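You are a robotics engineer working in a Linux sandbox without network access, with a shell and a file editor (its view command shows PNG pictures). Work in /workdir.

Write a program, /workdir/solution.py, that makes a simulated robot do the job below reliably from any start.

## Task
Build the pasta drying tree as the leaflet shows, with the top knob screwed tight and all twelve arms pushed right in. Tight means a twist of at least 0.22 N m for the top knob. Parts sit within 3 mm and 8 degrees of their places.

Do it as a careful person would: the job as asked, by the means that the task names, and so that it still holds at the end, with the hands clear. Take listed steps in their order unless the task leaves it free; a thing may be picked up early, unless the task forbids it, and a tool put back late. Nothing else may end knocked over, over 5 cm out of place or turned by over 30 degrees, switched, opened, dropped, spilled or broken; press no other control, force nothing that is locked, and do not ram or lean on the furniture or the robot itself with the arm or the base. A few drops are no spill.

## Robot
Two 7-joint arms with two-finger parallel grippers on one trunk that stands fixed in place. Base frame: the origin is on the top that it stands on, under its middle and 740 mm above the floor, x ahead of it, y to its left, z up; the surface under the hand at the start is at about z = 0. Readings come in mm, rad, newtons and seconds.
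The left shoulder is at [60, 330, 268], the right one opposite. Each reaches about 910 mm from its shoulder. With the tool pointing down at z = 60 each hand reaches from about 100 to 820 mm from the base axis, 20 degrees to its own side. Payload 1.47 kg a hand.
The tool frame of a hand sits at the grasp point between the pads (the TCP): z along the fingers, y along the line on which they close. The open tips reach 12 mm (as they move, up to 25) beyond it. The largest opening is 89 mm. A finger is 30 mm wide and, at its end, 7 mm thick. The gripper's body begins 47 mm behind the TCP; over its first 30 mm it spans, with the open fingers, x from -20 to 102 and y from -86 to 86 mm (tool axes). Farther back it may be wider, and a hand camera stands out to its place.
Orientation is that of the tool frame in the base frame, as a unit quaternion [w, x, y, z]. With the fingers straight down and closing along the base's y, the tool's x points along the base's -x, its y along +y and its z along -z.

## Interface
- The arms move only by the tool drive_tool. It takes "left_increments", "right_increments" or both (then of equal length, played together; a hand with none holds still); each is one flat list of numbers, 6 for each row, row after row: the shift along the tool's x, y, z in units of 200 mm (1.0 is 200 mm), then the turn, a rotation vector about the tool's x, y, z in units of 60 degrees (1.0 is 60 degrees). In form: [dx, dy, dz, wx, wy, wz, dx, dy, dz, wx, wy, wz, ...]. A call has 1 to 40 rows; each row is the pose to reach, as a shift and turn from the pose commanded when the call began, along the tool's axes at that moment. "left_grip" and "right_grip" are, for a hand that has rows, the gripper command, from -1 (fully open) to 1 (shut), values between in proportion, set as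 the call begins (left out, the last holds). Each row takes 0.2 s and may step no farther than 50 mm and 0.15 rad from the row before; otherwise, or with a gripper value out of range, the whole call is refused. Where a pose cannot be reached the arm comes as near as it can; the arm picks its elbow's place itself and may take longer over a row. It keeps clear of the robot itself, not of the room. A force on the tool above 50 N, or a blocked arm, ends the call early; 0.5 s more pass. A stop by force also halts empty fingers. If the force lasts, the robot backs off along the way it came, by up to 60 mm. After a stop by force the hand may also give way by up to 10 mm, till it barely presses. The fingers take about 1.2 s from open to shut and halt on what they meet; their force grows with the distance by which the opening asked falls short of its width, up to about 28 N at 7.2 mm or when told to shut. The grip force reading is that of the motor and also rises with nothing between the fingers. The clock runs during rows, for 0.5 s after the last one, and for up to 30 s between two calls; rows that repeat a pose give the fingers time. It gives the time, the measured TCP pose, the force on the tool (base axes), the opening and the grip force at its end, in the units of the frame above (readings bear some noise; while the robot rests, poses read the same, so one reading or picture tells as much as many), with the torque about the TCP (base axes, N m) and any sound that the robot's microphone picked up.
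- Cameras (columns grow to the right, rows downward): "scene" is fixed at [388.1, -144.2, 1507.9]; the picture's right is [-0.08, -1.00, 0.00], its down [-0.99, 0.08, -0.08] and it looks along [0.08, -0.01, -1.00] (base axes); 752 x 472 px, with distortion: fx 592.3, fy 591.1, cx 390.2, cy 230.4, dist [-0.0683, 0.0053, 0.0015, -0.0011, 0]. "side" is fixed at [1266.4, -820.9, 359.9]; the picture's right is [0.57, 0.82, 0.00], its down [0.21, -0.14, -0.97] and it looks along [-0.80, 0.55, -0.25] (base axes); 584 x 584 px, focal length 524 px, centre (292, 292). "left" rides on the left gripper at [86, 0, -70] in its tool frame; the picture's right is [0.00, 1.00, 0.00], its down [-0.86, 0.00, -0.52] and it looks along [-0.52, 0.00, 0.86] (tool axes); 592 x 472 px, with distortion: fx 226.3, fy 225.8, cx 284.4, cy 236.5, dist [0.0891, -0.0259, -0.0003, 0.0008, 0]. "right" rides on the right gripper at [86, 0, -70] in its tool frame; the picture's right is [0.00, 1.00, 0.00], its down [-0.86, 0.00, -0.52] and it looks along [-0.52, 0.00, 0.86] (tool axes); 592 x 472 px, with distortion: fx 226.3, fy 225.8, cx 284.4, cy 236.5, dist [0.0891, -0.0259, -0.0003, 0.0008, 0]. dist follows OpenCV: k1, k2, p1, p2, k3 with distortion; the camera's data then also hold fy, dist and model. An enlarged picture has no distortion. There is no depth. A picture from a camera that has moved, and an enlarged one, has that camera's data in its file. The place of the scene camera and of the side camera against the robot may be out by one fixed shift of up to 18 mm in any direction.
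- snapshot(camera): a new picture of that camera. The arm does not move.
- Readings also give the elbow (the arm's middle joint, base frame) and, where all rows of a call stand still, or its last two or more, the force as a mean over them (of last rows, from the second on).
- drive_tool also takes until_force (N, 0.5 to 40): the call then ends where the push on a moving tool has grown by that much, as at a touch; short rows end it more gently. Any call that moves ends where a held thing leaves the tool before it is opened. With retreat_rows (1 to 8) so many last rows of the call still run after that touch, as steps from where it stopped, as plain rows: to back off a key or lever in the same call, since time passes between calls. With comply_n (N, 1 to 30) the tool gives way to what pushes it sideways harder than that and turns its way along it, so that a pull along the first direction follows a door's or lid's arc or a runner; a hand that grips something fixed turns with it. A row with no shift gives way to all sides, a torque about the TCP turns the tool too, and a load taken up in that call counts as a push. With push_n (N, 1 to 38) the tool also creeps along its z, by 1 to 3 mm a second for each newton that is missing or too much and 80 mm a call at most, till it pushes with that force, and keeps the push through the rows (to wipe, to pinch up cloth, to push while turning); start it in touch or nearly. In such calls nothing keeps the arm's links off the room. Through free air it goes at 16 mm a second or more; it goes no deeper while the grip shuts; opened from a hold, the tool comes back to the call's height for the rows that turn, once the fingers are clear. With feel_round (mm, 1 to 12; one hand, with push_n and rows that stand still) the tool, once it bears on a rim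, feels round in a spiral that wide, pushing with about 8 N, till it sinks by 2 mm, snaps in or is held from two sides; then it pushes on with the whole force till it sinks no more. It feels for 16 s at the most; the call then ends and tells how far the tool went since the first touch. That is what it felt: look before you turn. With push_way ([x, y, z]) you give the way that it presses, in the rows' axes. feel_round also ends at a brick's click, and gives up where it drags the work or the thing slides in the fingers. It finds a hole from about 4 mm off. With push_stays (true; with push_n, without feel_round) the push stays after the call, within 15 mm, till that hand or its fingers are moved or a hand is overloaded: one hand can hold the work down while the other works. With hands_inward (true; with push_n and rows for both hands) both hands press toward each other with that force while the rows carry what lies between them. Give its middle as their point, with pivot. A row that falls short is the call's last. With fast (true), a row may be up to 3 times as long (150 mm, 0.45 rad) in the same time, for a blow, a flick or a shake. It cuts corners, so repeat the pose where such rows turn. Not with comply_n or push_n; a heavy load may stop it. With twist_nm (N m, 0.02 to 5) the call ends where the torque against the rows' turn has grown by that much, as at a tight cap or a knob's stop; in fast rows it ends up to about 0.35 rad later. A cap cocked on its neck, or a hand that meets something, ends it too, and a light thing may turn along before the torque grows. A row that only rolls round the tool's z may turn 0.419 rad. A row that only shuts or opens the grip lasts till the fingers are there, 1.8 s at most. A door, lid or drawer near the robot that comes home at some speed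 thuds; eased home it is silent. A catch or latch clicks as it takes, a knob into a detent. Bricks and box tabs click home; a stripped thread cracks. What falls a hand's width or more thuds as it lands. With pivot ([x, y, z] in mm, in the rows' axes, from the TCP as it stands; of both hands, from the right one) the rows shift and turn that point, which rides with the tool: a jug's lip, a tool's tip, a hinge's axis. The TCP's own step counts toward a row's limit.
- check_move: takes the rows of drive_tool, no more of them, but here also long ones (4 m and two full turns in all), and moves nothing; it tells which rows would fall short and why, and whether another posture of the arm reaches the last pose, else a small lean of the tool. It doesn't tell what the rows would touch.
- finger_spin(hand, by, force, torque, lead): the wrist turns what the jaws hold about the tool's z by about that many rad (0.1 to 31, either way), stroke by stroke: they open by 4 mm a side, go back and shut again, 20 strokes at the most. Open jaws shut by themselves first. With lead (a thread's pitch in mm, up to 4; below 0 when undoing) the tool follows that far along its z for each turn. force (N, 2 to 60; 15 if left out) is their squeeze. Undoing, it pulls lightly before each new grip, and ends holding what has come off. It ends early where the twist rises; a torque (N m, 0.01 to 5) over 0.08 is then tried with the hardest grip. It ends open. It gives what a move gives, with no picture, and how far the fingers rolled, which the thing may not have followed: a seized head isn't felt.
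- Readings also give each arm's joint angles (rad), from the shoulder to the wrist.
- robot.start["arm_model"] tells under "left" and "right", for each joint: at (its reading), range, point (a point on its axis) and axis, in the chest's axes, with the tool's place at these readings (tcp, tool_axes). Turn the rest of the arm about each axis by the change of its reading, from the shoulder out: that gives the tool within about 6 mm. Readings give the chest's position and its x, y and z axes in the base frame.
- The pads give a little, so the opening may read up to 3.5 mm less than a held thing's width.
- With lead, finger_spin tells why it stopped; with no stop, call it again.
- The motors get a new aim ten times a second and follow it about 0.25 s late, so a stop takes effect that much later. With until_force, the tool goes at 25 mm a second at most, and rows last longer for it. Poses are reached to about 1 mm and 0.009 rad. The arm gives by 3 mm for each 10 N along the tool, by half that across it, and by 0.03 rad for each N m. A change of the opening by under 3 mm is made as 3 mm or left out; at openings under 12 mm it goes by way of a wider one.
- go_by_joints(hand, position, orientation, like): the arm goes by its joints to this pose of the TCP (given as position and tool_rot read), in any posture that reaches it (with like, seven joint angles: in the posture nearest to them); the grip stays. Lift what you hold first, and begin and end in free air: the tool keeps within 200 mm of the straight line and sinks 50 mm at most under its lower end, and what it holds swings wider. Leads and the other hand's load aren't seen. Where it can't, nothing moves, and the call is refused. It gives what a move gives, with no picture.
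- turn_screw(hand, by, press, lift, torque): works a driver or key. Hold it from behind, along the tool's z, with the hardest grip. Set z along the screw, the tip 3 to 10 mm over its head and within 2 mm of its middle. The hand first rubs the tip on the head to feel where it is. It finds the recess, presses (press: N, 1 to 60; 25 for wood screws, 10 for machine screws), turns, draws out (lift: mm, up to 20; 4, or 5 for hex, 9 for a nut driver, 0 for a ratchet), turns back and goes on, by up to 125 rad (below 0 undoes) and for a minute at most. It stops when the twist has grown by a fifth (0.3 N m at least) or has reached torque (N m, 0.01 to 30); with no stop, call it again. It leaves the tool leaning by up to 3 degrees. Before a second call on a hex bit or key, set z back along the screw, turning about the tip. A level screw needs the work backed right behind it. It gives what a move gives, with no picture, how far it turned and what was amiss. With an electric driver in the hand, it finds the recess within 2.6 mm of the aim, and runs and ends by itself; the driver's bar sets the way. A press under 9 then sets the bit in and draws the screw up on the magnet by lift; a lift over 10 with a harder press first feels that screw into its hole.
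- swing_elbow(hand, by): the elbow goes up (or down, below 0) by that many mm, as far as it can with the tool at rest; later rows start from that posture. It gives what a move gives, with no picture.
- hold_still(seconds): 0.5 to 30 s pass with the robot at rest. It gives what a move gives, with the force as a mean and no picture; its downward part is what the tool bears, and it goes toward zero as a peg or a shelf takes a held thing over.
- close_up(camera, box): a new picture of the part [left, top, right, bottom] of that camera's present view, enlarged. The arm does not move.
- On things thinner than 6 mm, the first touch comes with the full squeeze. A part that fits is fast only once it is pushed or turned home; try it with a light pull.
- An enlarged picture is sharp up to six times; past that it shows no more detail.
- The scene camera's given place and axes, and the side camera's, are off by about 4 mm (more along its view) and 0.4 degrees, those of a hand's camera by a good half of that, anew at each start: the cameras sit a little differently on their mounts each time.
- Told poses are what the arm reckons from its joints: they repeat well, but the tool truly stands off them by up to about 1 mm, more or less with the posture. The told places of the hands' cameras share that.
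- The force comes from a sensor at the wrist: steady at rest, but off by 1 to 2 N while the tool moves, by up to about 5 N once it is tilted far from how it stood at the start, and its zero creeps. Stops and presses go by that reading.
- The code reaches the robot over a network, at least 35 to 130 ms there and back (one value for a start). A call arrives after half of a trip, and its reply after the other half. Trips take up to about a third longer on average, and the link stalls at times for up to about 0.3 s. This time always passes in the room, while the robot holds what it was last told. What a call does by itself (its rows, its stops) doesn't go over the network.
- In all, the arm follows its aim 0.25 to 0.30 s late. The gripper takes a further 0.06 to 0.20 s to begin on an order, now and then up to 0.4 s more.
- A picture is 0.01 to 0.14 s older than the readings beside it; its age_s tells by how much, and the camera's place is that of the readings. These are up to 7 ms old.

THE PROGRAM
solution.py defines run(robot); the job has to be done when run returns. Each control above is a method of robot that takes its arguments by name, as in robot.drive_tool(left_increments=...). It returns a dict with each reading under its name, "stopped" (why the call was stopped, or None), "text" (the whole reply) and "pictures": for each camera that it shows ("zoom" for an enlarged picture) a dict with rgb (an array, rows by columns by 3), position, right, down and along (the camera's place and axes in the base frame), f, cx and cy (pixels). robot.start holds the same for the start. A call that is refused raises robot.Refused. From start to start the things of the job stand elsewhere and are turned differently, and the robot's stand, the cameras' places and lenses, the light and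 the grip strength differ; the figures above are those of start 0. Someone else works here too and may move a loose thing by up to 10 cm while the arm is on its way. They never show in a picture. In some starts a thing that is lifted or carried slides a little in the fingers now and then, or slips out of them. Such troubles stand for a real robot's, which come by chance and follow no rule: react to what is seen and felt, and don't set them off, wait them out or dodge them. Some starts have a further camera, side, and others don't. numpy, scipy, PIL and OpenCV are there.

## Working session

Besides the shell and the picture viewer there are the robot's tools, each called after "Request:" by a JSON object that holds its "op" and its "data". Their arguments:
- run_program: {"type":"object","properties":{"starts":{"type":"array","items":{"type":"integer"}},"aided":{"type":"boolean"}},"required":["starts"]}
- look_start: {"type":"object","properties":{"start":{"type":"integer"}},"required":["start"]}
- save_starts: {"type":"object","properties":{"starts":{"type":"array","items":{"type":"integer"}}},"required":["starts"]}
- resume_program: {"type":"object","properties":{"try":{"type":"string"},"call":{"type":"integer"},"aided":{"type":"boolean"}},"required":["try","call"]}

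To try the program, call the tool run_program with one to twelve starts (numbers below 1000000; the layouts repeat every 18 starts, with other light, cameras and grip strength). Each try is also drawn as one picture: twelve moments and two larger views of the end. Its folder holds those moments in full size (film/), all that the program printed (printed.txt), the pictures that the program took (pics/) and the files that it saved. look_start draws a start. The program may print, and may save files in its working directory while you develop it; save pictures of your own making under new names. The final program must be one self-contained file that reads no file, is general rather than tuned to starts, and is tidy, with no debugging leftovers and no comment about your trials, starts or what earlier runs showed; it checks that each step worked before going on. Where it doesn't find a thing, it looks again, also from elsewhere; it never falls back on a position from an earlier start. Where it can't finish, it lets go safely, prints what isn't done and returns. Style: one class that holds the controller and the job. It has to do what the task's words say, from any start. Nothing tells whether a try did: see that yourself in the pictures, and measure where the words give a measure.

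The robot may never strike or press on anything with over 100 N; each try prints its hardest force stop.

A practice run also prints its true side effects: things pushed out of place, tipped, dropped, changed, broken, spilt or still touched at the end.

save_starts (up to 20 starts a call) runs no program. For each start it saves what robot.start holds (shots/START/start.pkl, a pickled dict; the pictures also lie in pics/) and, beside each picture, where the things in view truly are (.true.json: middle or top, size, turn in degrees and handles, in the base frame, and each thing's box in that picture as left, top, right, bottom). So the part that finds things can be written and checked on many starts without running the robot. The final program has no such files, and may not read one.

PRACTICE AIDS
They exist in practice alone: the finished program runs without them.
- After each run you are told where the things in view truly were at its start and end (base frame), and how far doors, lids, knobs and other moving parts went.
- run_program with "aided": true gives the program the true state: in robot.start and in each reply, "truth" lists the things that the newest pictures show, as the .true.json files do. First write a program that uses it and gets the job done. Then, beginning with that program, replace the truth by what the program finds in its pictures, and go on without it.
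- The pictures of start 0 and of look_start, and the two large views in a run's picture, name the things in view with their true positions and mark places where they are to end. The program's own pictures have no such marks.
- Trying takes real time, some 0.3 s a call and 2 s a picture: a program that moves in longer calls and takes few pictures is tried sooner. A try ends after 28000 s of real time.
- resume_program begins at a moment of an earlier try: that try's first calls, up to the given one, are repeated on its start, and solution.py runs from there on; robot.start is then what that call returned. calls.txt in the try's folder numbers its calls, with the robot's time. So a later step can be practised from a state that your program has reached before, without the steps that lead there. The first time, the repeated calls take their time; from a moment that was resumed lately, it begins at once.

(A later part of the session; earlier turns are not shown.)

```bash
cd /workdir; cat src/b_parts.py; sed -n 1,250p src/f_job.py
```

```text
def hole_frame(hole):
    """The frame of an arm's hole on the tree's axis, with z pointing outward. Odd holes are in the lower hub."""
    return level(UP * (223 if hole % 2 else 271), heading(hole * 30 * DEG))


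def pair(hole):
    """The two opposite holes that the hands work on together."""
    return {'left': (hole + 6) % 12, 'right': hole}


def rod_grip(along, above, lean):
    """The tool's pose on a rod: over its y side, leaning so that fingers and camera face its leading end."""
    return shift(0, above, along) @ turn(x=90 * DEG + lean) @ turn(z=-90 * DEG)


# Solids are coaxial: low end, high end, radius, fillet, is it a hexagon. Holes: frame, radius, is it a hexagon.
ARM_HOLES = [(hole_frame(hole) @ shift(z=28.9), 5.95, False) for hole in range(12)]
SHAPES = dict(
    foot=dict(solids=[(0, 18, 84.9, 1.4, False), (18, 44, 18.95, 1.6, False)],
              holes=[(shift(z=44), 8.1, True), (shift(62, 0, 44), 5.3, False)]),
    post=dict(solids=[(0, 25, 7.8, 2, True), (25, 190.4, 14.05, 1.2, False), (190.5, 265, 7, 1.2, True),
                      (265, 275, 3.8, 1, False)]),
    wand=dict(solids=[(0, 148.5, 4.8, 1.1, False), (148.5, 180, 7.9, 2.7, False)]),
    **{name: dict(solids=[(0, 28, 29, 2, False)],
                  holes=[(shift(z=28.1), 7.16, True)] + [(shift(z=-z) @ T, *rest) for T, *rest in ARM_HOLES[odd::2]])
       for name, z, odd in (('cherry', 209, 1), ('walnut', 257, 0))},
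    spacer=dict(solids=[(0, 20, 16, 1, False)], holes=[(shift(z=20), 8.5, False)]),
    knob=dict(solids=[(0, 16, 12.9, .4, False), (16, 30.3, 17.75, 1.1, False)]),
    arm=dict(solids=[(0, 150, 6, 1, False)]))
# The places of the trunk's parts in the foot's frame, in the leaflet's order.
SEATS = dict(post=shift(z=19), wand=shift(62, 0, 18), cherry=shift(z=209), spacer=shift(z=237), walnut=shift(z=257),
             knob=shift(z=285))
CUP = dict(solids=[(0, 26.2, 9.3, .1, False)])
# Edges of the open fingers, and the hand camera's usual place, in the tool frame.
FINGER = np.array([[(11.9, 53.2, 14.3), (11.8, 49, 14.2)], [(11.8, 54.5, 12.2), (11.8, 54.6, -1.3)],
                   [(11.9, 55.5, -5.4), (11.9, 55.7, -23.5)], [(10.4, 44.4, 10.1), (-6.9, 44.4, 10)],
                   [(-12.9, 44.2, 4.6), (-13, 44.2, -22.6)]])
FINGERS = dict(lines=np.vstack([FINGER, FINGER * [1, -1, 1]]))
CAMERA = shift(86, 0, -70) @ turn(y=-31.27 * DEG) @ turn(z=90 * DEG)
RODS = ('post', 'wand', 'arm')
# How each part stands out: weights for lightness, redness and blueness; the contrast; heights of what is spotted;
# how far from its middle or axis the two colours are taken; the least share of its edges that must show.
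LOOKS = dict(foot=((.3, -1, 1), .45, [10], (64, 102), .65), cherry=((0, 1, 0), .3, [14], (20, 39), .62),
             wand=((0, 1, 0), .22, [20.5, 7], (0, 11), .62), post=((1, 0, 0), .25, [30.2, 14], (0, 20), .68),
             walnut=((-.6, -.5, 1), .35, [14], (20, 39), .72), arm=((1, 0, 0), .22, [22, 6], (0, 11), .74),
             spacer=((-1, 0, 0), .7, [20], (3, 12), .73), knob=((-.6, -.5, 1), .35, [18], (11, 26), .8))
MAP = np.stack(np.meshgrid(*(MAP_CORNER[i] + MAP_CELL * np.arange(MAP_SHAPE[i]) for i in (0, 1)), 0., indexing='ij'), -1)[:, :, 0]
ARM_GRIP = rod_grip(100, 12, 30 * DEG)
END_PUSH = rod_grip(168, 6, 8 * DEG)  # the narrow side of the shut fingers bears on the arm's outer end
END_FOR_END = shift(z=150) @ turn(y=np.pi)
FACINGS = np.arange(-165, -14, 15) * DEG  # directions from the tree's axis to the right hand
PITCH = 1.25  # of the knob's thread
HOME = 13.  # from the tree's axis to the inner end of an arm that is right in
RIM = 29.  # from the tree's axis to the mouths of the holes
# Where an arm's tip is tried, across and up from where the camera shows its hole.
TAPS = [(0, 0), (0, 2.3), (0, -2.3), (2, 1.2), (-2, 1.2), (0, 4.6), (2, -1.2), (-2, -1.2), (2, 3.5), (-2, 3.5), (0, -4.6),
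        (2, -3.5), (-2, -3.5), (0, 6.9), (4, 0), (-4, 0)]
WIND_UP = 8 * DEG  # how far the trunk's joints twist before the foot turns along
# What the fingers take hold of: its width, their opening before, and the TCP's height on a standing part.
GRIPS = dict(foot=(37.6, 56, 42), post=(28, 46, None), wand=(10, 26, None), cherry=(58, 74, 35), spacer=(32, 48, 28),
             walnut=(58, 74, 30), knob=(35.5, 51, 36), arm=(12, 24, None))

    # ----- taking and putting down

    def grips(self, name, T, awkward):
        """Poses of the tool in a loose part's frame; awkward ones serve only to bring the part to a better place."""
        if name not in RODS:
            return [downward(UP * (GRIPS[name][2] - 12 + 7 * np.sin(lean)), side * 30 * DEG, lean) @ shift(z=-12)
                    for lean in np.array((0, 25, 45) if awkward else (0,)) * DEG for side in range(12)
                    if name != 'foot' or side % 6 in (0, 1, 5)]
        along, above = dict(post=(120, 8), wand=(95, 16), arm=(75, None))[name]
        if awkward:
            spots, leans = ((75, 123, 27), (0, 25, 45, 58)) if name == 'arm' else ((along,), (0, 25, 45))
            tip, radius = fingertip(GRIPS[name][0]), bulk(name)[2]
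            return [shift(z=spot) @ turn(y=flip) @ rod_grip(0, tip * np.cos(lean) + 12 * np.sin(lean) - below, lean)
                    for spot in spots for below in [np.clip(put(T, spot * UP)[2] + 1, radius + 1, radius + 3)]
                    for lean in np.array(leans) * DEG for flip in (0, np.pi)]
        if name == 'arm':
            return [flip @ shift(z=-11 * (self.setbacks % 2)) @ ARM_GRIP for flip in (np.eye(4), END_FOR_END)]
        return [rod_grip(along, max(above, 27 - middle(name, T)[2]), lean * DEG) for lean in (40, 30, 50)]

    def best_grip(self, hand, part, awkward, things=None):
        """The cost of the best way in which a hand can take a part, and that grip."""
        name, T, _ = part
        width, best = GRIPS[name][1], (np.inf, None)
        others = [capsule(*other[:2]) for other in self.loose if other is not part] + [np.r_[[-1e4] * 6, 0]]
        if self.tree is not None:
            others.append(np.r_[put(self.tree, [0 * UP, 20 * UP]).ravel(), bulk('foot')[2]])
        tips = [(x, side * (width / 2 + 5), fingertip(width) - 5) for x in (-9, 0, 9) for side in (1, -1)]
        for i, grip in enumerate(self.grips(name, T, awkward)):
            at = put(T @ grip, tips)
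            cost = (np.clip(13 - capsule_gaps(at, np.array(others)).min(), 0, 20) / 3) ** 2
            if awkward:
                cost += 4 * (1 + (T @ grip)[2, 2]) * (1 + 3 * (name in RODS)) + 5 * (name == 'arm' and abs(grip[2, 3] - 75) > 9)
            elif name in ('post', 'wand'):
                cost += 3 * (i > 0)
            if name not in RODS:
                cost += 2 * (self.bare[cells_under(at)] <= 0).mean()
            if cost < best[0]:
                cost += self.effort(hand, [short_of(name, T @ grip, 70), T @ grip], things=things, width=width)
                best = min(best, (cost, grip), key=lambda option: option[0])
        return best

    def hover(self, hand, part, grip):
        """Brings the open hand over a part and measures that part."""
        name, T, _ = part
        above = short_of(name, T @ grip, 70)
        view = [np.r_[middle(name, T), put(above, CAMERA[:3, 3]), 70]]
        if self.opening(hand) > GRIPS[name][1] + 20:
            self.grip([hand], GRIPS[name][1])
        self.reach(hand, [above, T @ grip], view, width=GRIPS[name][1])
        self.move({hand: above}, width=GRIPS[name][1], rest=2)
        return self.measure(hand, part)

    def straddle(self, hand, name, goal, leeway):
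        """Brings the open fingers round a part; tells whether they came near enough to goal. If not, they draw back."""
        self.move({hand: short_of(name, goal, 42)})
        if not self.lower(hand, goal, 5):
            self.rise([hand], 1.5)
        there = np.linalg.norm((self.tool(hand) - goal)[:3, 3]) < leeway
        if not there:
            self.move({hand: short_of(name, goal, 42)}, rest=0)
        return there

    def take(self, hand, part, awkward):
        """Takes the part under the hand, with the grip that is nearest to the hand's pose."""
        name, T, _ = part
        goal = min((T @ grip for grip in self.grips(name, T, awkward)),
                   key=lambda G: np.linalg.norm(offset(inv(self.tool(hand)) @ short_of(name, G, 70)) * np.repeat([1, 900], 3)))
        if name not in RODS:
            goal = pose(put(goal, 12 * UP), self.tool(hand)[:3, :3]) @ shift(z=-12)
        # A rack's rail beside a stray arm may stop the fingers; then they try farther along it.
        tries = [(goal, 6)]
        if awkward and name == 'arm':
            beside = [shift(*(spot - (inv(T) @ goal)[2, 3]) * T[:3, 2]) @ goal for spot in (107, 43, 130, 20)]
            tries += [(G, 6) for G in beside if self.is_free(hand, [short_of(name, G, 42), G])] + [(goal, 9)]
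        there = any(self.straddle(hand, name, *attempt) for attempt in tries)
        if there:
            self.grip([hand], 0, 2)
        self.log('take', hand, name, offset(inv(goal) @ self.tool(hand))[:3], self.opening(hand))  #D
        self.forget(part)
        if not there or abs(self.opening(hand) - GRIPS[name][0]) > 3.5:
            self.grip([hand], GRIPS[name][1])
            self.move({hand: short_of(name, goal, 80)})
            self.suspect(middle(name, T), 130)
            self.phantoms.append((name, middle(name, T)))
            raise RuntimeError(f'the {hand} hand did not get hold of the {name}')
        if name == 'arm' and T[:3, 2] @ goal[:3, 0] > 0:
            T = T @ END_FOR_END
        hold, self.source[hand], self.passing[hand] = inv(self.tool(hand)) @ T, T, awkward and name != 'foot'
        centre = (0, 0, np.clip(inv(hold)[2, 3], 0, length(name)))
        self.held[hand] = name, shift(y=-put(hold, centre)[1]) @ hold
        if name not in RODS:
            self.bare[np.linalg.norm(MAP - T[:3, 3], axis=2) < bulk(name)[2] + 20] = 2
        if name != 'foot':
            self.rise([hand], 12, 6)
            self.move({hand: short_of(name, self.tool(hand), 70)}, rest=0)
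            self.still_holds(hand)

    def let_go(self, hand, back=0., up=75.):
        """Opens the fingers and takes them clear: back along themselves, then up."""
        self.grip([hand], GRIPS[self.held[hand][0]][1], 1)
        self.held[hand] = None
        if back:
            self.move({hand: self.tool(hand) @ shift(z=-back)}, 15, 0)
        self.rise([hand], up, 15)

    def put_away(self, hand, user, avoid=None):
        """Lays the held part where the hand named user can take it well: an arm into a rack, if one has room."""
        def way(T):
            return [shift(z=80) @ T @ inv(hold), T @ inv(hold)]

        name, hold = self.held[hand]
        options = [(15, self.source[hand])] + [(0, T) for T in self.handy_places({hand, user}, name, avoid)]
        between_rails = name == 'arm' and abs(put(inv(hold), 18 * UP)[2] - 75) < 28
        for slot in self.slots * bool(between_rails):
            cost = self.best_grip(user, (name, slot, 0), False)[0] + self.crowding(middle(name, slot)) - 16
            options += [(cost, slot), (cost, slot @ END_FOR_END)]
        place = min(options, key=lambda option: option[0] + self.effort(hand, way(option[1])))[1]
        self.log('put_away', hand, user, name, middle(name, place))  #D
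        self.reach(hand, way(place))
        self.check_hold(hand)
        goal = place @ inv(self.held[hand][1])
        self.move({hand: shift(z=30) @ goal})
        self.lower(hand, shift(z=-1.5) @ goal, 3)
        self.let_go(hand)
        self.note(name, place, 2.)
        self.slots = [T for T in self.slots if np.linalg.norm(middle('arm', T) - middle(name, place)) > 15]

    def crowding(self, places):
        """How much the tree, once it has its arms, is in the way of a hand at some places."""
        return 0. if self.tree is None else np.maximum(0, 300 - np.linalg.norm((places - self.tree[:3, 3])[..., :2], axis=-1)) / 10

    def free_room(self, ignore=()):
        """For each cell of the map, the radius of the bare table around it, if some parts were gone."""
        bare, taken = self.bare > 0, np.zeros(MAP_SHAPE[:2], bool)
        for part in self.loose:
            gaps = capsule_gaps(MAP, capsule(*part[:2])[None] * (1, 1, 0, 1, 1, 0, 1))
            if any(part is gone for gone in ignore):
                bare |= gaps < 28
            else:
                taken |= gaps < 4
        if self.tree is not None:
            taken |= np.linalg.norm(MAP - self.tree[:3, 3] * (1, 1, 0), axis=2) < 110
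        bare = ndimage.median_filter(bare & ~taken, 3) & ndimage.binary_erosion(self.table, iterations=2)
        return ndimage.distance_transform_edt(bare) * MAP_CELL

    def handy_places(self, hands, name, avoid):
        """Some poses on the bare table for a part, well within the reach of some hands."""
        free = self.free_room() > (38 if name in RODS else 52)
        if avoid is not None:
            free &= np.linalg.norm(MAP - avoid, axis=2) > (200 if name in RODS else 140)
        spots, places = MAP[free], []
        cost = np.max([np.abs(np.linalg.norm((spots - SHOULDER[hand])[:, :2], axis=1) - 420) for hand in hands], 0)
        cost += np.maximum(0, 200 - spots[:, 0]) + self.crowding(spots) * (20 if name in RODS else 5)
        for at in spots[np.argsort(cost + 80 * self.random.random(len(cost)))]:
            for angle in np.arange(6) * 60 * DEG + self.random.random():
                T = (level(at + bulk(name)[2] * UP, heading(angle)) @ shift(z=-length(name) / 2) if name in RODS
                     else shift(*at) @ turn(z=angle))
                places += [T] * bool(free[cells_under(put(T, np.linspace(0, length(name), 9)[:, None] * UP))].all())
            if len(places) >= 24:
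                break
        return places

    def holder(self, name):
        return next((hand for hand in HANDS if self.held[hand] and self.held[hand][0] == name), None)

    def best_take(self, part, awkward, later=None):
        """Cost, hand and grip of the best way to take a part; later tells each hand's cost of what follows."""
        options = [(cost + (later[hand] if later else 0), hand, grip) for hand in HANDS if not self.held[hand]
                   for cost, grip in [self.best_grip(hand, part, awkward)]]
        self.log('  takes', part[0], awkward, later, [(h, round(c, 1)) for c, h, _ in options])  #D
        return min(options, key=lambda option: option[0], default=(np.inf, None, None))

    def pick_up(self, part, awkward, later=None):
        """Takes a part with the hand that suits it best, and returns that hand."""
        cost, hand, grip = self.best_take(part, awkward, later)
        if cost == np.inf:
            self.forget(part)
            self.suspect(middle(*part[:2]), 130)
            raise RuntimeError(f'the {part[0]} is out of reach')
        self.take(hand, self.hover(hand, part, grip), awkward)
        return hand

    # ----- the foot and the trunk

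    def movable(self):
        """The parts that may be laid elsewhere to make room for the foot: those that lie flat on the table."""
        return [part for part in self.loose if part[0] not in RODS or part[0] == 'arm' and middle(*part[:2])[2] < 9]

    def choose_site(self, foot):
        """A place for the tree at which the hands can face each other, away from the shoulders and the rods."""
        def apart(point):
            return np.linalg.norm((places - point)[:, :2], axis=1)

        def beyond(value, scale):
            return (np.maximum(0, value) / scale) ** 2

        here, room = foot[1][:3, 3] * (1, 1, 0), self.free_room(self.movable())
        places, room = np.vstack([here, MAP[room > 82]]), np.r_[99, room[room > 82]]
        obstacles = sum(in_the_way(part, places) for part in self.movable() if part is not foot)
        toil = ((apart(here) > 0) * (2.5 + apart(here) / 400 + obstacles + beyond(97 - room, 6))
                + sum(beyond(330 - apart(SHOULDER[hand]), 25) for hand in HANDS)
                + sum(np.maximum(0, 240 - apart(middle(name, T))) / {'arm': 120, 'wand': 80}.get(name, np.inf)
                      for name, T, _ in self.loose))
        x, y = places[:, 0], np.abs(places[:, 1])
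        guess = toil + beyond(330 - x, 70) + beyond(x - 480, 60) + beyond(y - 230, 70)
        rated = []
        for i in np.argsort(guess):
            if len(rated) < 12 and all(np.linalg.norm(places[i] - place) > 35 for _, place in rated):
                rated.append((1.5 * self.facing_costs(places[i]).min() + toil[i], places[i]))
                self.log('site', places[i], rated[-1][0], toil[i], room[i])  #D
                if min(cost for cost, _ in rated) < guess[i] + 1:
                    break
        cost, site = min(rated, key=lambda option: option[0])
        if cost > 18 and self.setbacks < 2:
            self.suspect((300, 0, 0), 300)
            self.glance(self.unseen * self.table * (self.bare <= 0))
            raise RuntimeError('no good place for the tree is known')
        return site

    def place_foot(self):
        """Leaves the foot where it is or, if the tree could not be built there, brings it to a better place."""
        if not self.holder('foot'):
            foot = self.find('foot')
            self.site = self.choose_site(foot)
            if np.linalg.norm(self.site[:2] - foot[1][:2, 3]) < 1:
                self.forget(foot)
                self.tree = foot[1]
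                return
            for part in self.movable():
                if part is not foot and in_the_way(part, self.site[None]):
                    hand = self.pick_up(part, True)
                    self.put_away(hand, hand, self.site)
            later = {hand: min(self.effort(hand, [downward(self.site + z * UP, side) for z in (110, 45)]) for side in range(6))
                     for hand in HANDS}
            self.pick_up(self.find('foot'), True, later)
        hand = self.holder('foot')
        self.carry_foot(hand)
        T = self.tool(hand) @ self.held[hand][1]
        self.let_go(hand)
        foot = self.measure(hand, ('foot', shift(*T[:2, 3]) @ turn(z=bearing(T[:3, 0])), 1))
        if np.linalg.norm(foot[1][:3, 3] - self.site) > 15:
            raise RuntimeError('the foot did not get to its place')
        self.forget(foot)
        self.tree = foot[1]

    def carry_foot(self, hand):
        """Carries the heavy foot to the site, upright and low over the table, and sets it down."""
        def carried(spin):
            return [shift(*place + height * UP) @ turn(z=angle) @ shift(*-here) @ self.tool(hand)
```

```bash
cd /workdir; sed -n 250,482p src/f_job.py
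```

```text
            return [shift(*place + height * UP) @ turn(z=angle) @ shift(*-here) @ self.tool(hand)
                    for place, angle in zip(way, np.linspace(0, spin, len(way)))]

        def leeway(spin):
            Q, least = self.joints(hand)[None], 1.
            for T in carried(spin)[2::3]:
                Q, there = follow(hand, Q, T)
                least = min(least, joint_room(Q).min() if there[0] else -1, Q[0, 3] - .4)
            return min(least, .5) - abs(spin) / 20

        here = (self.tool(hand) @ self.held[hand][1])[:3, 3] * (1, 1, 0)
        posts = np.array([(0, 0, 0, 0, 0, 0, 55)] + [np.r_[np.tile(SHOULDER[h] * (1, 1, 0), 2), 64] for h in HANDS])
        ways = [np.vstack([np.linspace(here, via, 12, False), np.linspace(via, self.site, 24)])
                for via in [(2 * here + self.site) / 3] + [here + 150 * heading(k * 15 * DEG) for k in range(24)]]
        way = max(ways, key=lambda way: min(capsule_gaps(way[3:], posts).min(), 110)
                  - np.linalg.norm(np.diff(way, axis=0), axis=1).sum() / 100)
        height = 8 if (self.free_room()[cells_under(way)] > 80).all() else 40
        rows = carried(max(np.arange(-120, 121, 30) * DEG, key=leeway))
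        self.make_way(OTHER[hand], np.array([np.r_[place, place + 400 * UP, 130] for place in way[::5]]))
        self.rise([hand], height, 5)
        for first in range(0, 36, 9):
            self.still_holds(hand)
            if not self.drive({hand: rows[first:first + 9]}):
                break
        self.still_holds(hand)
        self.lower(hand, shift(z=-height - 3) @ self.tool(hand), 14)

    def gather(self):
        """Lays the parts nearer that the tree, once it stands, would keep the hands from."""
        def shut_out(part):
            things = envelope(self.tree, 2 * (part[0] == 'arm' and not self.crowding(middle(*part[:2]))))
            return not any(self.best_grip(hand, part, awkward, things)[0] < 16 for hand in HANDS for awkward in (False, True))

        for part in list(self.loose):
            if self.setbacks < 3 and part[2] > .6 and shut_out(part) and self.best_take(part, True)[0] < np.inf:
                hand = self.pick_up(part, True)
                self.put_away(hand, hand)
        self.gathered = True

    def seatings(self, name, hold):
        """For each turn in which a part fits: that turn, and the tool's poses on the way there."""
        entry = 44 if name in RODS else 294
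        heights = np.array([entry + (60 if name in RODS else 65), entry + 30, SEATS[name][2, 3] + 6 * (name == 'cherry')])
        count = 6 if name in ('post', 'cherry', 'walnut') else 12
        for spin in np.arange(count) * 2 * np.pi / count:
            poses = [self.tree @ shift(SEATS[name][0, 3], 0, z) @ turn(z=spin) @ inv(hold) for z in heights]
            after = [shift(z=-55)] * (name in RODS) + [turn(z=roll) for roll in (1.2, 0, -1.2)] * (name == 'knob')
            yield spin, poses + [poses[-1] @ T for T in after]

    def best_seating(self, hand, name, hold):
        """Cost, turn and tool poses of the best way to fit a part; the wand's fingers have to pass the post."""
        options = [(self.effort(hand, poses, load=(name, hold), things=self.standing()[int(name not in RODS):])
                    + 6 * max(0, .3 + poses[-1][:3, 2] @ self.tree[:3, 0]) * (name == 'wand'), spin, poses)
                   for spin, poses in self.seatings(name, hold)]
        return min(options, key=lambda option: option[0])

    def over_tree(self):
        """The space that a hand needs over the tree, as capsules."""
        return [np.r_[put(self.tree, [300 * UP, 500 * UP]).ravel(), 125]]

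    def mount_part(self, name):
        """Puts one of the trunk's parts in its place. The knob stays in the fingers."""
        later = {hand: self.best_seating(hand, name, inv(self.grips(name, shift(z=22), False)[0]))[0] for hand in HANDS}
        user = min(HANDS, key=later.get)
        if not self.holder(name):
            part = self.find(name)
            if self.best_take(part, False, later)[0] > self.best_take(part, True)[0] + later[user] + 6:
                self.put_away(self.pick_up(part, True), user)
            self.pick_up(self.find(name), False, later)
        hand = self.holder(name)
        hold = self.held[hand][1]
        _, spin, poses = self.best_seating(hand, name, hold)
        entry = shift(SEATS[name][0, 3], 0, 44 if name in RODS else 294)
        view = [np.r_[put(self.tree @ entry, (0, 0, 0)), put(poses[0], CAMERA[:3, 3]), 50]] + self.over_tree()
        self.passing[hand] = self.setbacks % 2 == 1
        self.reach(hand, poses, view, things=self.standing()[int(name not in RODS):])
        if name == 'knob':
            self.screw(hand, self.free_roll(hand, -1))
            spin = bearing((inv(self.tree) @ self.tool(hand) @ hold)[:3, 0])
        aim, beyond = self.aim_part(hand, entry, spin)
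        if not any(self.slide_in(hand, shift(*aside * beyond) @ aim) for aside in (0, 2.3, -2.3, 4.6, -4.6)):
            self.rise([hand], 60, 15)
            raise RuntimeError(f'the {name} does not go in')
        self.passing[hand] = False
        if name in RODS:
            self.drop_rod(hand)
        elif name != 'knob':
            self.let_go(hand, up=365 - self.tool(hand)[2, 3])
        self.fitted.append(name)

    def aim_part(self, hand, entry, spin):
        """Holds a part over its place. Returns its pose as it enters, and the way in which the camera is least sure."""
        name, hold = self.held[hand]
        frame = self.tree @ entry
        self.go({hand: frame @ shift(z=14 if name in RODS else 65) @ turn(z=spin) @ inv(hold)}, 15)
        if name == 'post':
            shapes, shown, sigma = [(SHAPES['foot'], inv(entry))], (26, -26, 4), [6, 6, .5, 1e-4, 1e-4, .08]
        elif name == 'wand':
            shapes, shown, sigma = [(CUP, shift(z=-26))], (20, -26, 4), [4, 4, .5, 1e-4, 1e-4, 1e-4]
        else:
            shapes, shown, sigma = [(self.stack(185), inv(entry))], (30, -75, 4), [4, 4, .5, .01, .01, .05]
        picture = self.check_hold(hand, put(frame, np.vstack([rim(shown[0], False, 8)[0] + z * UP for z in shown[1:]])))
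        frame = self.locate(hand, picture, shapes, frame, sigma)[0]
        if name != 'wand':
            self.tree = frame @ inv(entry)
            self.tree[2, 3] = 0
        return frame @ turn(z=spin), unit((frame - picture['eye'])[:3, 3] * (1, 1, 0))

    def slide_in(self, hand, frame):
        """Lowers the held part from the pose at which it enters; tells whether it went in. If not, it is lifted again."""
        name, hold = self.held[hand]
        self.move({hand: frame @ shift(z=10) @ inv(hold)}, 15, 0)
        self.move({hand: frame @ shift(z=4) @ inv(hold)}, 4)
        self.tare([hand])
        seat = SEATS[name][2, 3] - (44 if name in RODS else 294) + {'cherry': 6, 'knob': 7.5}.get(name, 0)
        frames, holds = {hand: frame}, {hand: hold}
        for _ in range(4):
            careful = (0, 100) if name in RODS + ('knob',) else (-seat - 16, 100)
            self.lower(hand, frames[hand] @ shift(z=seat - 2 * (name != 'cherry')) @ inv(hold), 5, careful)
            self.still_holds(hand)
            height = (inv(frame) @ self.tool(hand) @ hold)[2, 3]
            self.log('seat', name, height, height - seat, self.force(hand))  #D
            if name == 'knob':
                return self.start_thread(hand)
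            if height < (-7 if name == 'post' else seat + 2.5):
                return True
            if not self.wriggle(frames, holds, height - 2.5):
                break
        self.rise([hand], 6 - self.press(frames, holds, 0)[0][0], 5)
        return False

    def wriggle(self, frames, holds, floor):
        """Turns a part that is stuck to and fro under a light push; tells whether it sank to floor."""
        hand, = frames
        twists = [side * (base + step) for base in range(0, 6 + 12 * min(self.setbacks, 2), 6)
                  for side in (1, -1) for step in (3, 6)]
        for change in np.diff([0] + twists) * DEG:
            if self.press(frames, holds, 6, floor)[0][0] < floor:
                return True
            turned = frames[hand] @ turn(z=change)
            self.move({hand: turned @ inv(frames[hand]) @ self.tool(hand)})
            frames[hand] = turned
        return self.press(frames, holds, 6, floor)[0][0] < floor

    def drop_rod(self, hand):
        """Lets the post or the wand, which a firm grip may jam, slide home by its weight, and makes sure that it did."""
        name, gripping = self.held[hand][0], self.tool(hand)
        seat = self.tree @ SEATS[name]
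        self.grip([hand], GRIPS[name][0] + 6, 2)
        self.let_go(hand, 55, 40)
        picture = self.picture(hand, put(seat, [(x, y, z) for x in (-20, 20) for y in (-20, 20) for z in (15, .9 * length(name))]))
        x, share = fit(lambda x: [(SHAPES[name], seat @ nudge(x), picture)], [2, 2, 8, .02, .02, .05])
        self.log('stands', name, x[:3], np.degrees(x[3:]), share)  #D
        self.draw(picture, [(SHAPES[name], seat @ nudge(x))])  #D
        if share[0] < .4:
            self.suspect(self.tree[:3, 3], 250)
            raise RuntimeError(f'the {name} does not stand')
        if name == 'post' and x[2] > 4:
            self.move({hand: gripping @ shift(z=-40)})
            self.move({hand: gripping}, 10)
            self.grip([hand], 0, 1)
            self.held[hand] = name, inv(self.tool(hand)) @ seat @ nudge(x)
            self.rise([hand], 60, 8)
            raise RuntimeError('the post is stuck')

    def free_roll(self, hand, side):
        """How far the tool can roll to one side, with the arm, which swings along, clear of everything."""
        things, other = self.standing(), self.as_capsules(OTHER[hand], self.joints(OTHER[hand]))
        Q, angle = self.joints(hand)[None], 0.
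        least = min(10, self.clearance(hand, Q, things, other, 0, True)[0] - 5)
        while side * (Q[0] * MIRROR[hand])[6] < 2.2 and abs(angle) < 6:
            Q, there = follow(hand, Q, self.tool(hand) @ turn(z=angle + side * .15))
            if not there[0] or joint_room(Q).min() < .1 or self.clearance(hand, Q, things, other, 0, True)[0] < least:
                break
            angle += side * .15
        return angle

    def screw(self, hand, angle, lead=0., rest=0, **options):
        """Turns the tool clockwise about the tree's axis and lowers it along a thread; tells whether it got there."""
        angles = np.linspace(0, -angle, int(abs(angle) / .14) + 2)[1:]
        rows = [self.tree @ shift(z=lead * a / (2 * np.pi)) @ turn(z=a) @ inv(self.tree) @ self.tool(hand) for a in angles]
        return self.drive({hand: rows + rows[-1:] * rest}, **options)

    def bear_down(self, hand, force):
        """Pushes what the hand holds straight down with a force."""
        self.press({hand: shift(*self.tool(hand)[:3, 3])}, {hand: pose(R=self.tool(hand)[:3, :3].T)}, force)

    def start_thread(self, hand):
        """Gives the knob a first turn, and tells by a light pull whether its thread has caught."""
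        self.bear_down(hand, 4)
        self.screw(hand, self.free_roll(hand, 1), PITCH, twist_nm=.15)
        self.bear_down(hand, 0)
        self.move({hand: shift(z=3) @ self.tool(hand)}, 3, 3)
        caught = (self.force(hand) - self.zero[hand])[2] < -.9
        self.log('thread', self.force(hand) - self.zero[hand], self.tool(hand)[:3, 3], self.joints(hand))  #D
        self.rise([hand], -3 if caught else 6, 3)
        if not caught:
            self.screw(hand, self.free_roll(hand, -1), twist_nm=.15)
        return caught

    def screw_knob(self):
        """Turns the knob down in strokes till it is tight. Bearing down on it keeps the foot from turning along."""
        def twist():
            return self.now[hand + '_torque'][2] - free

        hand = self.holder('knob')
        if not hand:
            self.fitted.remove('knob')
            raise RuntimeError('the knob is gone')
        for _ in range(40):
            self.grip([hand], 48)
            T, back = self.tool(hand), self.free_roll(hand, -1)
            centred = downward(np.r_[self.tree[:2, 3], T[2, 3]], bearing(T[:3, 0]))
            self.move({hand: centred}, rest=0)
            self.drive({hand: [self.tool(hand) @ turn(z=a) for a in np.linspace(0, back, int(abs(back) / .4) + 2)[1:]]})
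            self.tare([hand])
            free = self.now[hand + '_torque'][2]
            self.grip([hand], 0, 1)
            self.still_holds(hand)
            ran = self.screw(hand, self.free_roll(hand, 1), PITCH, twist_nm=.12)
            self.log('stroke', self.tool(hand)[:3, 3], self.joints(hand), self.force(hand), round(twist(), 3), self.opening(hand), ran)  #D
            if not ran:
                self.bear_down(hand, 8)
                twists = []
                while len(twists) < 20 and max(twists, default=0) < .3:
                    self.screw(hand, .03, rest=2)
                    twists.append(twist())
                self.log('twists', np.array(twists), self.force(hand), self.tool(hand)[:3, 3])  #D
                if max(twists) > .26:
                    self.tight = True
                    self.let_go(hand, up=60)
                    return
        raise RuntimeError('the knob does not get tight')
```

```bash
cd /workdir; cat src/e_see.py; cat tmp/lg.sh; cat tmp/lp.sh; ls runs/032_start92 | head -30
```

```text
    # ----- seeing

    def picture(self, hand, points=None):
        """A picture by a hand's camera: a whole one, or one enlarged around some points."""
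        if points is None:
            picture = self.lens[hand] = self.call('snapshot', camera=hand)['pictures'][hand]
        else:
            at = pixels(dict(self.lens[hand], eye=self.tool(hand) @ self.mount[hand]), points)
            size = np.array(self.lens[hand]['rgb'].shape[1::-1])
            half = np.clip(np.ptp(at, axis=0) / 2 + 14, 42, size / 2)
            centre = np.clip((at.max(0) + at.min(0)) / 2, half, size - half)
            box = np.rint(np.r_[centre - half, centre + half]).tolist()
            picture = self.call('close_up', camera=hand, box=box)['pictures']['zoom']
        half, tip = self.opening(hand) / 2, fingertip(self.opening(hand))
        fingers = np.array([(x, side * y, z, r) for side in (1, -1) for x, y, z, r in
                            [(x, half + 7, tip - back, 8.5) for x in (-7, 7) for back in range(4, 46, 6)]
                            + [(0, half + 18, tip - 52, 20), (0, half / 2 + 46, -48, 22)]])
        fingers[:, :3] = put(self.tool(hand), fingers[:, :3])
        arms = [self.as_capsules(h, self.joints(h))[:21 if h == hand else None, 3:] for h in HANDS]
        return dict(picture, eye=self.tool(hand) @ self.mount.get(hand, CAMERA), blockers=np.vstack([fingers, beads(MAST), *arms]),
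                    log=np.log(cv2.GaussianBlur(np.float32(picture['rgb']), (0, 0), .7) + 25))

    def calibrate(self, hand):
        """Finds the camera's place on the hand from where it shows the open fingers."""
        pictures = [dict(self.picture(hand), eye=CAMERA, blockers=np.zeros((0, 4)))]
        x, share = fit(lambda x: [(FINGERS, shift(*x), picture) for picture in pictures], [2.5] * 3)
        self.log('calibrate', hand, x, share)  #D
        self.mount[hand] = shift(*-x) @ CAMERA
        if share.mean() < .7:
            self.rise([hand], 40)
            raise RuntimeError(f'the {hand} camera does not show the fingers clearly')

    def chart(self, hand, end):
        """Takes two pictures, here and at the pose end, and adds what they show to the map of the room."""
        first = self.picture(hand)
        self.move({hand: end})
        if np.linalg.norm(self.tool(hand)[:3, 3] - end[:3, 3]) < 30:
            points = stereo(first, self.picture(hand))[::2]
            if self.tree is not None:
                points = points[np.linalg.norm((points - self.tree[:3, 3])[:, :2], axis=1) > 210]
            self.cloud = np.vstack([self.cloud, points])
        for h in HANDS:
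            for x, y, _, radius in np.vstack([self.as_capsules(h, self.joints(h))[8:, 3:], np.r_[SHOULDER[h], 130]]):
                self.known |= np.hypot(MAP[..., 0] - x, MAP[..., 1] - y) < radius + 15
        self.update_map()

    def update_map(self):
        heights = height_map(self.cloud, self.known)
        self.room = MAP_CELL * ndimage.distance_transform_edt(heights[..., None] <= np.arange(MAP_SHAPE[2]) * MAP_CELL)
        self.table = hull(level_cells(self.cloud, 0, 12, 1)) & (heights == 0) & (MAP[..., 0] > -250)

    def take_up_view(self, target, need):
        """Brings a hand's camera high over a place, to see much of what is needed. Returns the hand and its two poses."""
        wanted = (need > .1 * need.max()) & (np.linalg.norm(MAP - target, axis=2) < 160)
        blockers, options = np.vstack([beads(MAST), beads(self.standing())]), []
        for hand in (hand for hand in HANDS if not self.held[hand]):
            inward = unit((SHOULDER[hand] + (350, 0, 0) - target) * (1, 1, 0))
            for aside, height in ((0, 600), (130, 560), (260, 520)):
                eye = target + aside * inward + height * UP
                hidden = need[wanted] @ ~unblocked(eye, MAP[wanted], blockers) / (need[wanted].sum() + 1e-9)
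                for side in self.random.random() + np.arange(8) * 45 * DEG:
                    T = turn(*np.cross(-UP, unit(target - eye))) @ downward((0, 0, 0), side, 13 * DEG)
                    T = shift(*(eye - put(T, CAMERA[:3, 3]))) @ T
                    poses = [T @ shift(y=-90), T]
                    options.append((self.effort(hand, poses, floors=[330] * 2) + aside / 110 + 6 * hidden, hand, eye, poses))
        for hand in sorted(HANDS, key=lambda h: min([option[0] for option in options if option[1] == h], default=np.inf)):
            cost, _, eye, poses = min((option for option in options if option[1] == hand), key=lambda option: option[0],
                                      default=(np.inf,) * 4)
            self.log('glance', target, hand, cost)  #D
            if cost < np.inf:
                cone = [np.r_[target, target + (eye - target) * part, radius] for part, radius in ((.3, 200), (.9, 60))]
                if self.try_reach(hand, poses, cone, floors=[330] * 2):
                    return hand, poses
        return None, None

    def glance(self, need):
        """Looks down on the place where a look is needed most, and notes the parts and the bare table there."""
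        blurred = ndimage.gaussian_filter(need, 11)
        target = MAP[np.unravel_index(np.argmax(blurred), need.shape)]
        hand, poses = self.take_up_view(target, need)
        self.unseen[np.linalg.norm(MAP - target, axis=2) < 130] *= .4
        if not hand:
            return
        if self.opening(hand) < 85:
            self.grip([hand], 90)
        self.chart(hand, poses[1])
        corners = [(x, y, 100) for x in (-72, 72) for y in (-95, 8)]
        picture = self.picture(hand, put(self.tool(hand) @ self.mount[hand], corners))
        picture['blockers'] = np.vstack([picture['blockers'], beads(self.standing())])
        names = [name for name in LOOKS if name not in self.fitted and (name != 'foot' or self.tree is None)]
        found = find_parts(picture, names, target, 420)
        self.log('  found', [(name, round(share, 2)) for name, _, share in found])  #D
        for name, T, share in found:
            resting = [0, .5, 1] if self.setbacks < 2 else [.5]
            if self.table[cells_under(put(T, np.outer(resting, UP) * length(name)))].all():
                self.note(name, T, share - .5 * (1 - unit(picture['eye'][:3, 3] - middle(name, T))[2]))
        seen = in_sight(picture, MAP) & (unit(MAP - picture['eye'][:3, 3])[..., 2] < -.75)
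        self.unseen *= 1 - .9 * ndimage.uniform_filter(np.float32(ndimage.binary_erosion(seen, iterations=4)), 9)
        if (seen & self.table).sum() > 100:
            self.bare = np.where(seen, (self.bare + np.where(plain_cells(picture, seen & self.table), 1, -1)).clip(-2, 2), self.bare)

    def note(self, name, T, certainty):
        """Keeps a part in mind, unless a surer sighting contradicts it."""
        def clashes(other, S, _):
            if other == name != 'arm':
                return True
            core = np.linspace(*put(T, np.outer([.25, .75], UP) * length(name)), 9)
            return np.median(capsule_gaps(core * (1, 1, 0), capsule(other, S)[None] * (1, 1, 0, 1, 1, 0, 1))) < 9

        certainty -= .2 * sum(name == other and np.linalg.norm(at - middle(name, T)) < 15 for other, at in self.phantoms)
        rivals = [part for part in self.loose if clashes(*part)]
        if all(part[2] <= certainty for part in rivals):
            self.forget(*rivals)
            self.loose.append((name, T, certainty))

    def forget(self, *parts):
        self.loose = [part for part in self.loose if not any(part is gone for gone in parts)]

    def suspect(self, place, radius):
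        """Makes the next search begin around a place."""
        self.unseen = np.maximum(self.unseen, .2 + 40 * (np.linalg.norm((MAP - place)[..., :2], axis=2) < radius))

    def search(self, wanted, looks, sure=0.):
        """Looks over the table till as many of each part are known as wanted; tells whether they are.

        It looks first near the other parts, and where something lies that is not accounted for."""
        within = np.min([np.linalg.norm((MAP - SHOULDER[hand])[..., :2], axis=2) for hand in HANDS], 0)
        within = (within < 800) & (within > 110) & (capsule_gaps(MAP, MAST[:1]) > 10)
        for look in range(looks + 1):
            if all(sum(part[0] == name and part[2] > sure for part in self.loose) >= n for name, n in wanted.items()):
                return True
            if look < looks:
                known = np.vstack([self.standing(), *(capsule(*part[:2]) for part in self.loose if part[2] > sure), MAST[0]])
                gaps = capsule_gaps(MAP, known * (1, 1, 0, 1, 1, 0, 1))
                chance = (.1 + np.exp(-(gaps / 280) ** 2)) * np.where((self.bare > 0) | (gaps < 12), .1, 1)
                self.glance(self.unseen * chance * self.table * within)
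        return False

    def find(self, name):
        if not (self.search({name: 1}, 5, .55) or self.search({name: 1}, 4)):
            raise RuntimeError(f'the {name} is nowhere to be seen')
        return next(part for part in self.loose if part[0] == name)

    def measure(self, hand, part):
        """Looks closely at a loose part under the hand and returns what is now known of it."""
        def fitted(guess, sigma):
            x, share = fit(lambda x: [(SHAPES[name], lying(name, guess, x), picture)], sigma)
            T = lying(name, guess, x)
            return share[0] - .4 * (not looks_like(picture, name, T, name in RODS)), T

        name, T, _ = part
        around = [rim(bulk(name)[2] + 8, False, 8)[0] + z * UP for z in (-8, length(name) + 8)]
        picture = self.picture(hand, put(T, np.vstack(around)))
        if name in RODS:
            resting = [level(middle(name, T) * (1, 1, 0) + z * UP, T[:3, 2] * (1, 1, 0)) @ shift(z=-length(name) / 2)
                       for z in LOOKS[name][2]]
            resting += [guess @ shift(z=sum(bulk(name)[:2])) @ turn(y=np.pi) for guess in resting if name != 'arm']
            fits = [fitted(guess, [6, 6, .04]) for guess in resting]
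            leaning = max((fitted(guess, [4, 4, .03, 5, .05]) for _, guess in fits), key=lambda f: f[0])
            fits += [leaning] * int(leaning[0] > max(f[0] for f in fits) + .08)
        else:
            fits = [fitted(T, [6, 6, .06] if name == 'foot' else [6, 6, .3, 1.2])]
        share, T = max(fits, key=lambda f: f[0])
        self.log('measure', name, middle(name, T), np.degrees([bearing(T[:3, 2 * (name in RODS)]), T[2, 2] * (name in RODS)]), [round(f[0], 2) for f in fits], name in RODS and (round(leaning[0], 2), middle(name, leaning[1])[2].round(1), np.degrees(leaning[1][2, 2]).round(1)), looks_like(picture, name, T, name in RODS))  #D
        self.draw(picture, [(SHAPES[name], T)])  #D
        self.forget(part)
        if share <= .6:
            self.suspect(middle(name, part[1]), 130)
            self.phantoms.append((name, middle(name, part[1])))
            raise RuntimeError(f'the {name} is not where it was')
        self.note(name, T, 2.)
        return self.loose[-1]

    def still_holds(self, hand):
        """Makes sure that the fingers still hold their part."""
        name = self.held[hand][0]
        if abs(self.opening(hand) - GRIPS[name][0]) > 4:
            self.held[hand] = None
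            self.suspect(self.tool(hand)[:3, 3], 200)
            raise RuntimeError(f'the {name} is not in the {hand} hand as it should be')

    def check_hold(self, hand, also=np.zeros((0, 3))):
        """Measures how the part sits in the fingers, from a picture that also shows some points. Returns the picture."""
        def fitted(sigma, search=True, start=0):
            def moved(x):
                return nudge(np.r_[(start + x)[:5], 0]) @ hold @ turn(z=x[5])

            x, share = fit(lambda x: [(SHAPES[name], tool @ moved(x), picture)], sigma, search)
            return share[0] - .06 * np.any(start), moved(x)

        self.still_holds(hand)
        name, hold = self.held[hand]
        near = np.vstack([rim(bulk(name)[2] + 3, False, 8)[0] + z * UP for z in (-3, min(length(name), 40))])
        picture, tool = self.picture(hand, np.vstack([put(self.tool(hand) @ hold, near), also])), self.tool(hand)
        firm, wide = fitted([.5, .3, .5, .004, .003, .08]), np.array([4, .6, 4, .015, .06, .1])
        fits = [fitted(wide, False), fitted(wide)]
        while len(fits) < 8 and max(share for share, _ in fits + [firm]) < .8:
            fits.append(fitted(wide, start=self.random.normal(0, 1.8 * wide)))
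        slid = max(fits, key=lambda f: f[0])
        # A rod's distance from the camera shows only faintly, so it takes clear signs that it has slid.
        needed = .15 if name in RODS and np.linalg.norm((slid[1] - firm[1])[:3, 3]) < 3 else .04 if name in RODS else -.03
        self.held[hand] = name, (slid if slid[0] > firm[0] + needed else firm)[1]
        self.log('  hold', hand, name, firm[0], slid[0], offset(slid[1] @ inv(hold)) * np.repeat([1, 57.3], 3), 'tip', (slid[1] - hold)[:3, 3], 'SLID' * bool(slid[0] > firm[0] + needed))  #D
        self.draw(picture, [(SHAPES[name], tool @ self.held[hand][1])])  #D
        return picture

    def locate(self, hand, picture, shapes, frame, sigma):
        """Corrects a frame by a picture of the shapes that stand in it; sigma is for its shift and its turn.

        Returns it with the share of the first shape's edges that were found."""
        load = [(SHAPES[self.held[hand][0]], self.tool(hand) @ self.held[hand][1], picture)] if self.held[hand] else []

        def scene(x):
            return [(shape, frame @ nudge(x) @ T, picture) for shape, T in shapes] + load

        x, share = fit(scene, sigma)
        if share[0] < .8:
            wide = fit(scene, np.multiply(sigma, [3, 3, 1, 1, 1, 2.5]))
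            x, share = wide if wide[1].sum() > share.sum() + .08 else (x, share)
        self.log('  locate', hand, x[:3], np.degrees(x[3:]), share)  #D
        self.draw(picture, [entry[:2] for entry in scene(x)])  #D
        if share[0] < .45:
            if not self.fitted:
                self.suspect(self.tree[:3, 3], 130)
                self.tree = None
            raise RuntimeError('the tree does not look as it should')
        return frame @ shift(*x[:3]) @ turn(z=x[5]), share[0]

    def stack(self, above, holes=()):
        """The shape of the trunk as far as it is built, from some height up."""
        solids = [(max(low + SEATS[name][2, 3], above), high + SEATS[name][2, 3], *rest) for name in self.fitted if name != 'wand'
                  for low, high, *rest in SHAPES[name]['solids'] if high + SEATS[name][2, 3] > above]
        return dict(solids=solids, holes=[ARM_HOLES[hole] for hole in holes])
#!/bin/bash
# lg.sh run from to [width]: log without press rows
bash /workdir/tmp/lp.sh $1 $2 $3 ${4:-200} | grep -v -E "^[0-9]+ [0-9]+ +-?[0-9]+ +[-0-9]"
#!/bin/bash
# lp.sh run from to : log with compact press rows, between call numbers
awk -v a=$2 -v b=$3 '($1+0>=a && $1+0<=b) || (/^[A-Z]/ && n>=a && n<=b) {print} $1+0>0{n=$1}' /workdir/runs/$1/log.txt | awk '{gsub(/\[ */,"["); gsub(/  +/," "); print}' | awk -F'[][]' '{if ($1 ~ /^[0-9]+ [0-9]+ -?[0-9]+ $/) print $1, $2, "|", $6; else print}' | cut -c1-${4:-190}
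calls.txt
ck0000.pkl
ck0025.pkl
ck0132.pkl
ck0165.pkl
ck0181.pkl
ck0235.pkl
ck0276.pkl
ck0308.pkl
ck0327.pkl
ck0331.pkl
ck0398.pkl
ck0427.pkl
ck0458.pkl
ck0500.pkl
ck0506.pkl
ck0562.pkl
ck0590.pkl
ck0619.pkl
ck0653.pkl
ck0672.pkl
ck0700.pkl
ck0705.pkl
ck0769.pkl
ck0795.pkl
ck0823.pkl
ck0872.pkl
ck0905.pkl
ck0919.pkl
ck0968.pkl
```

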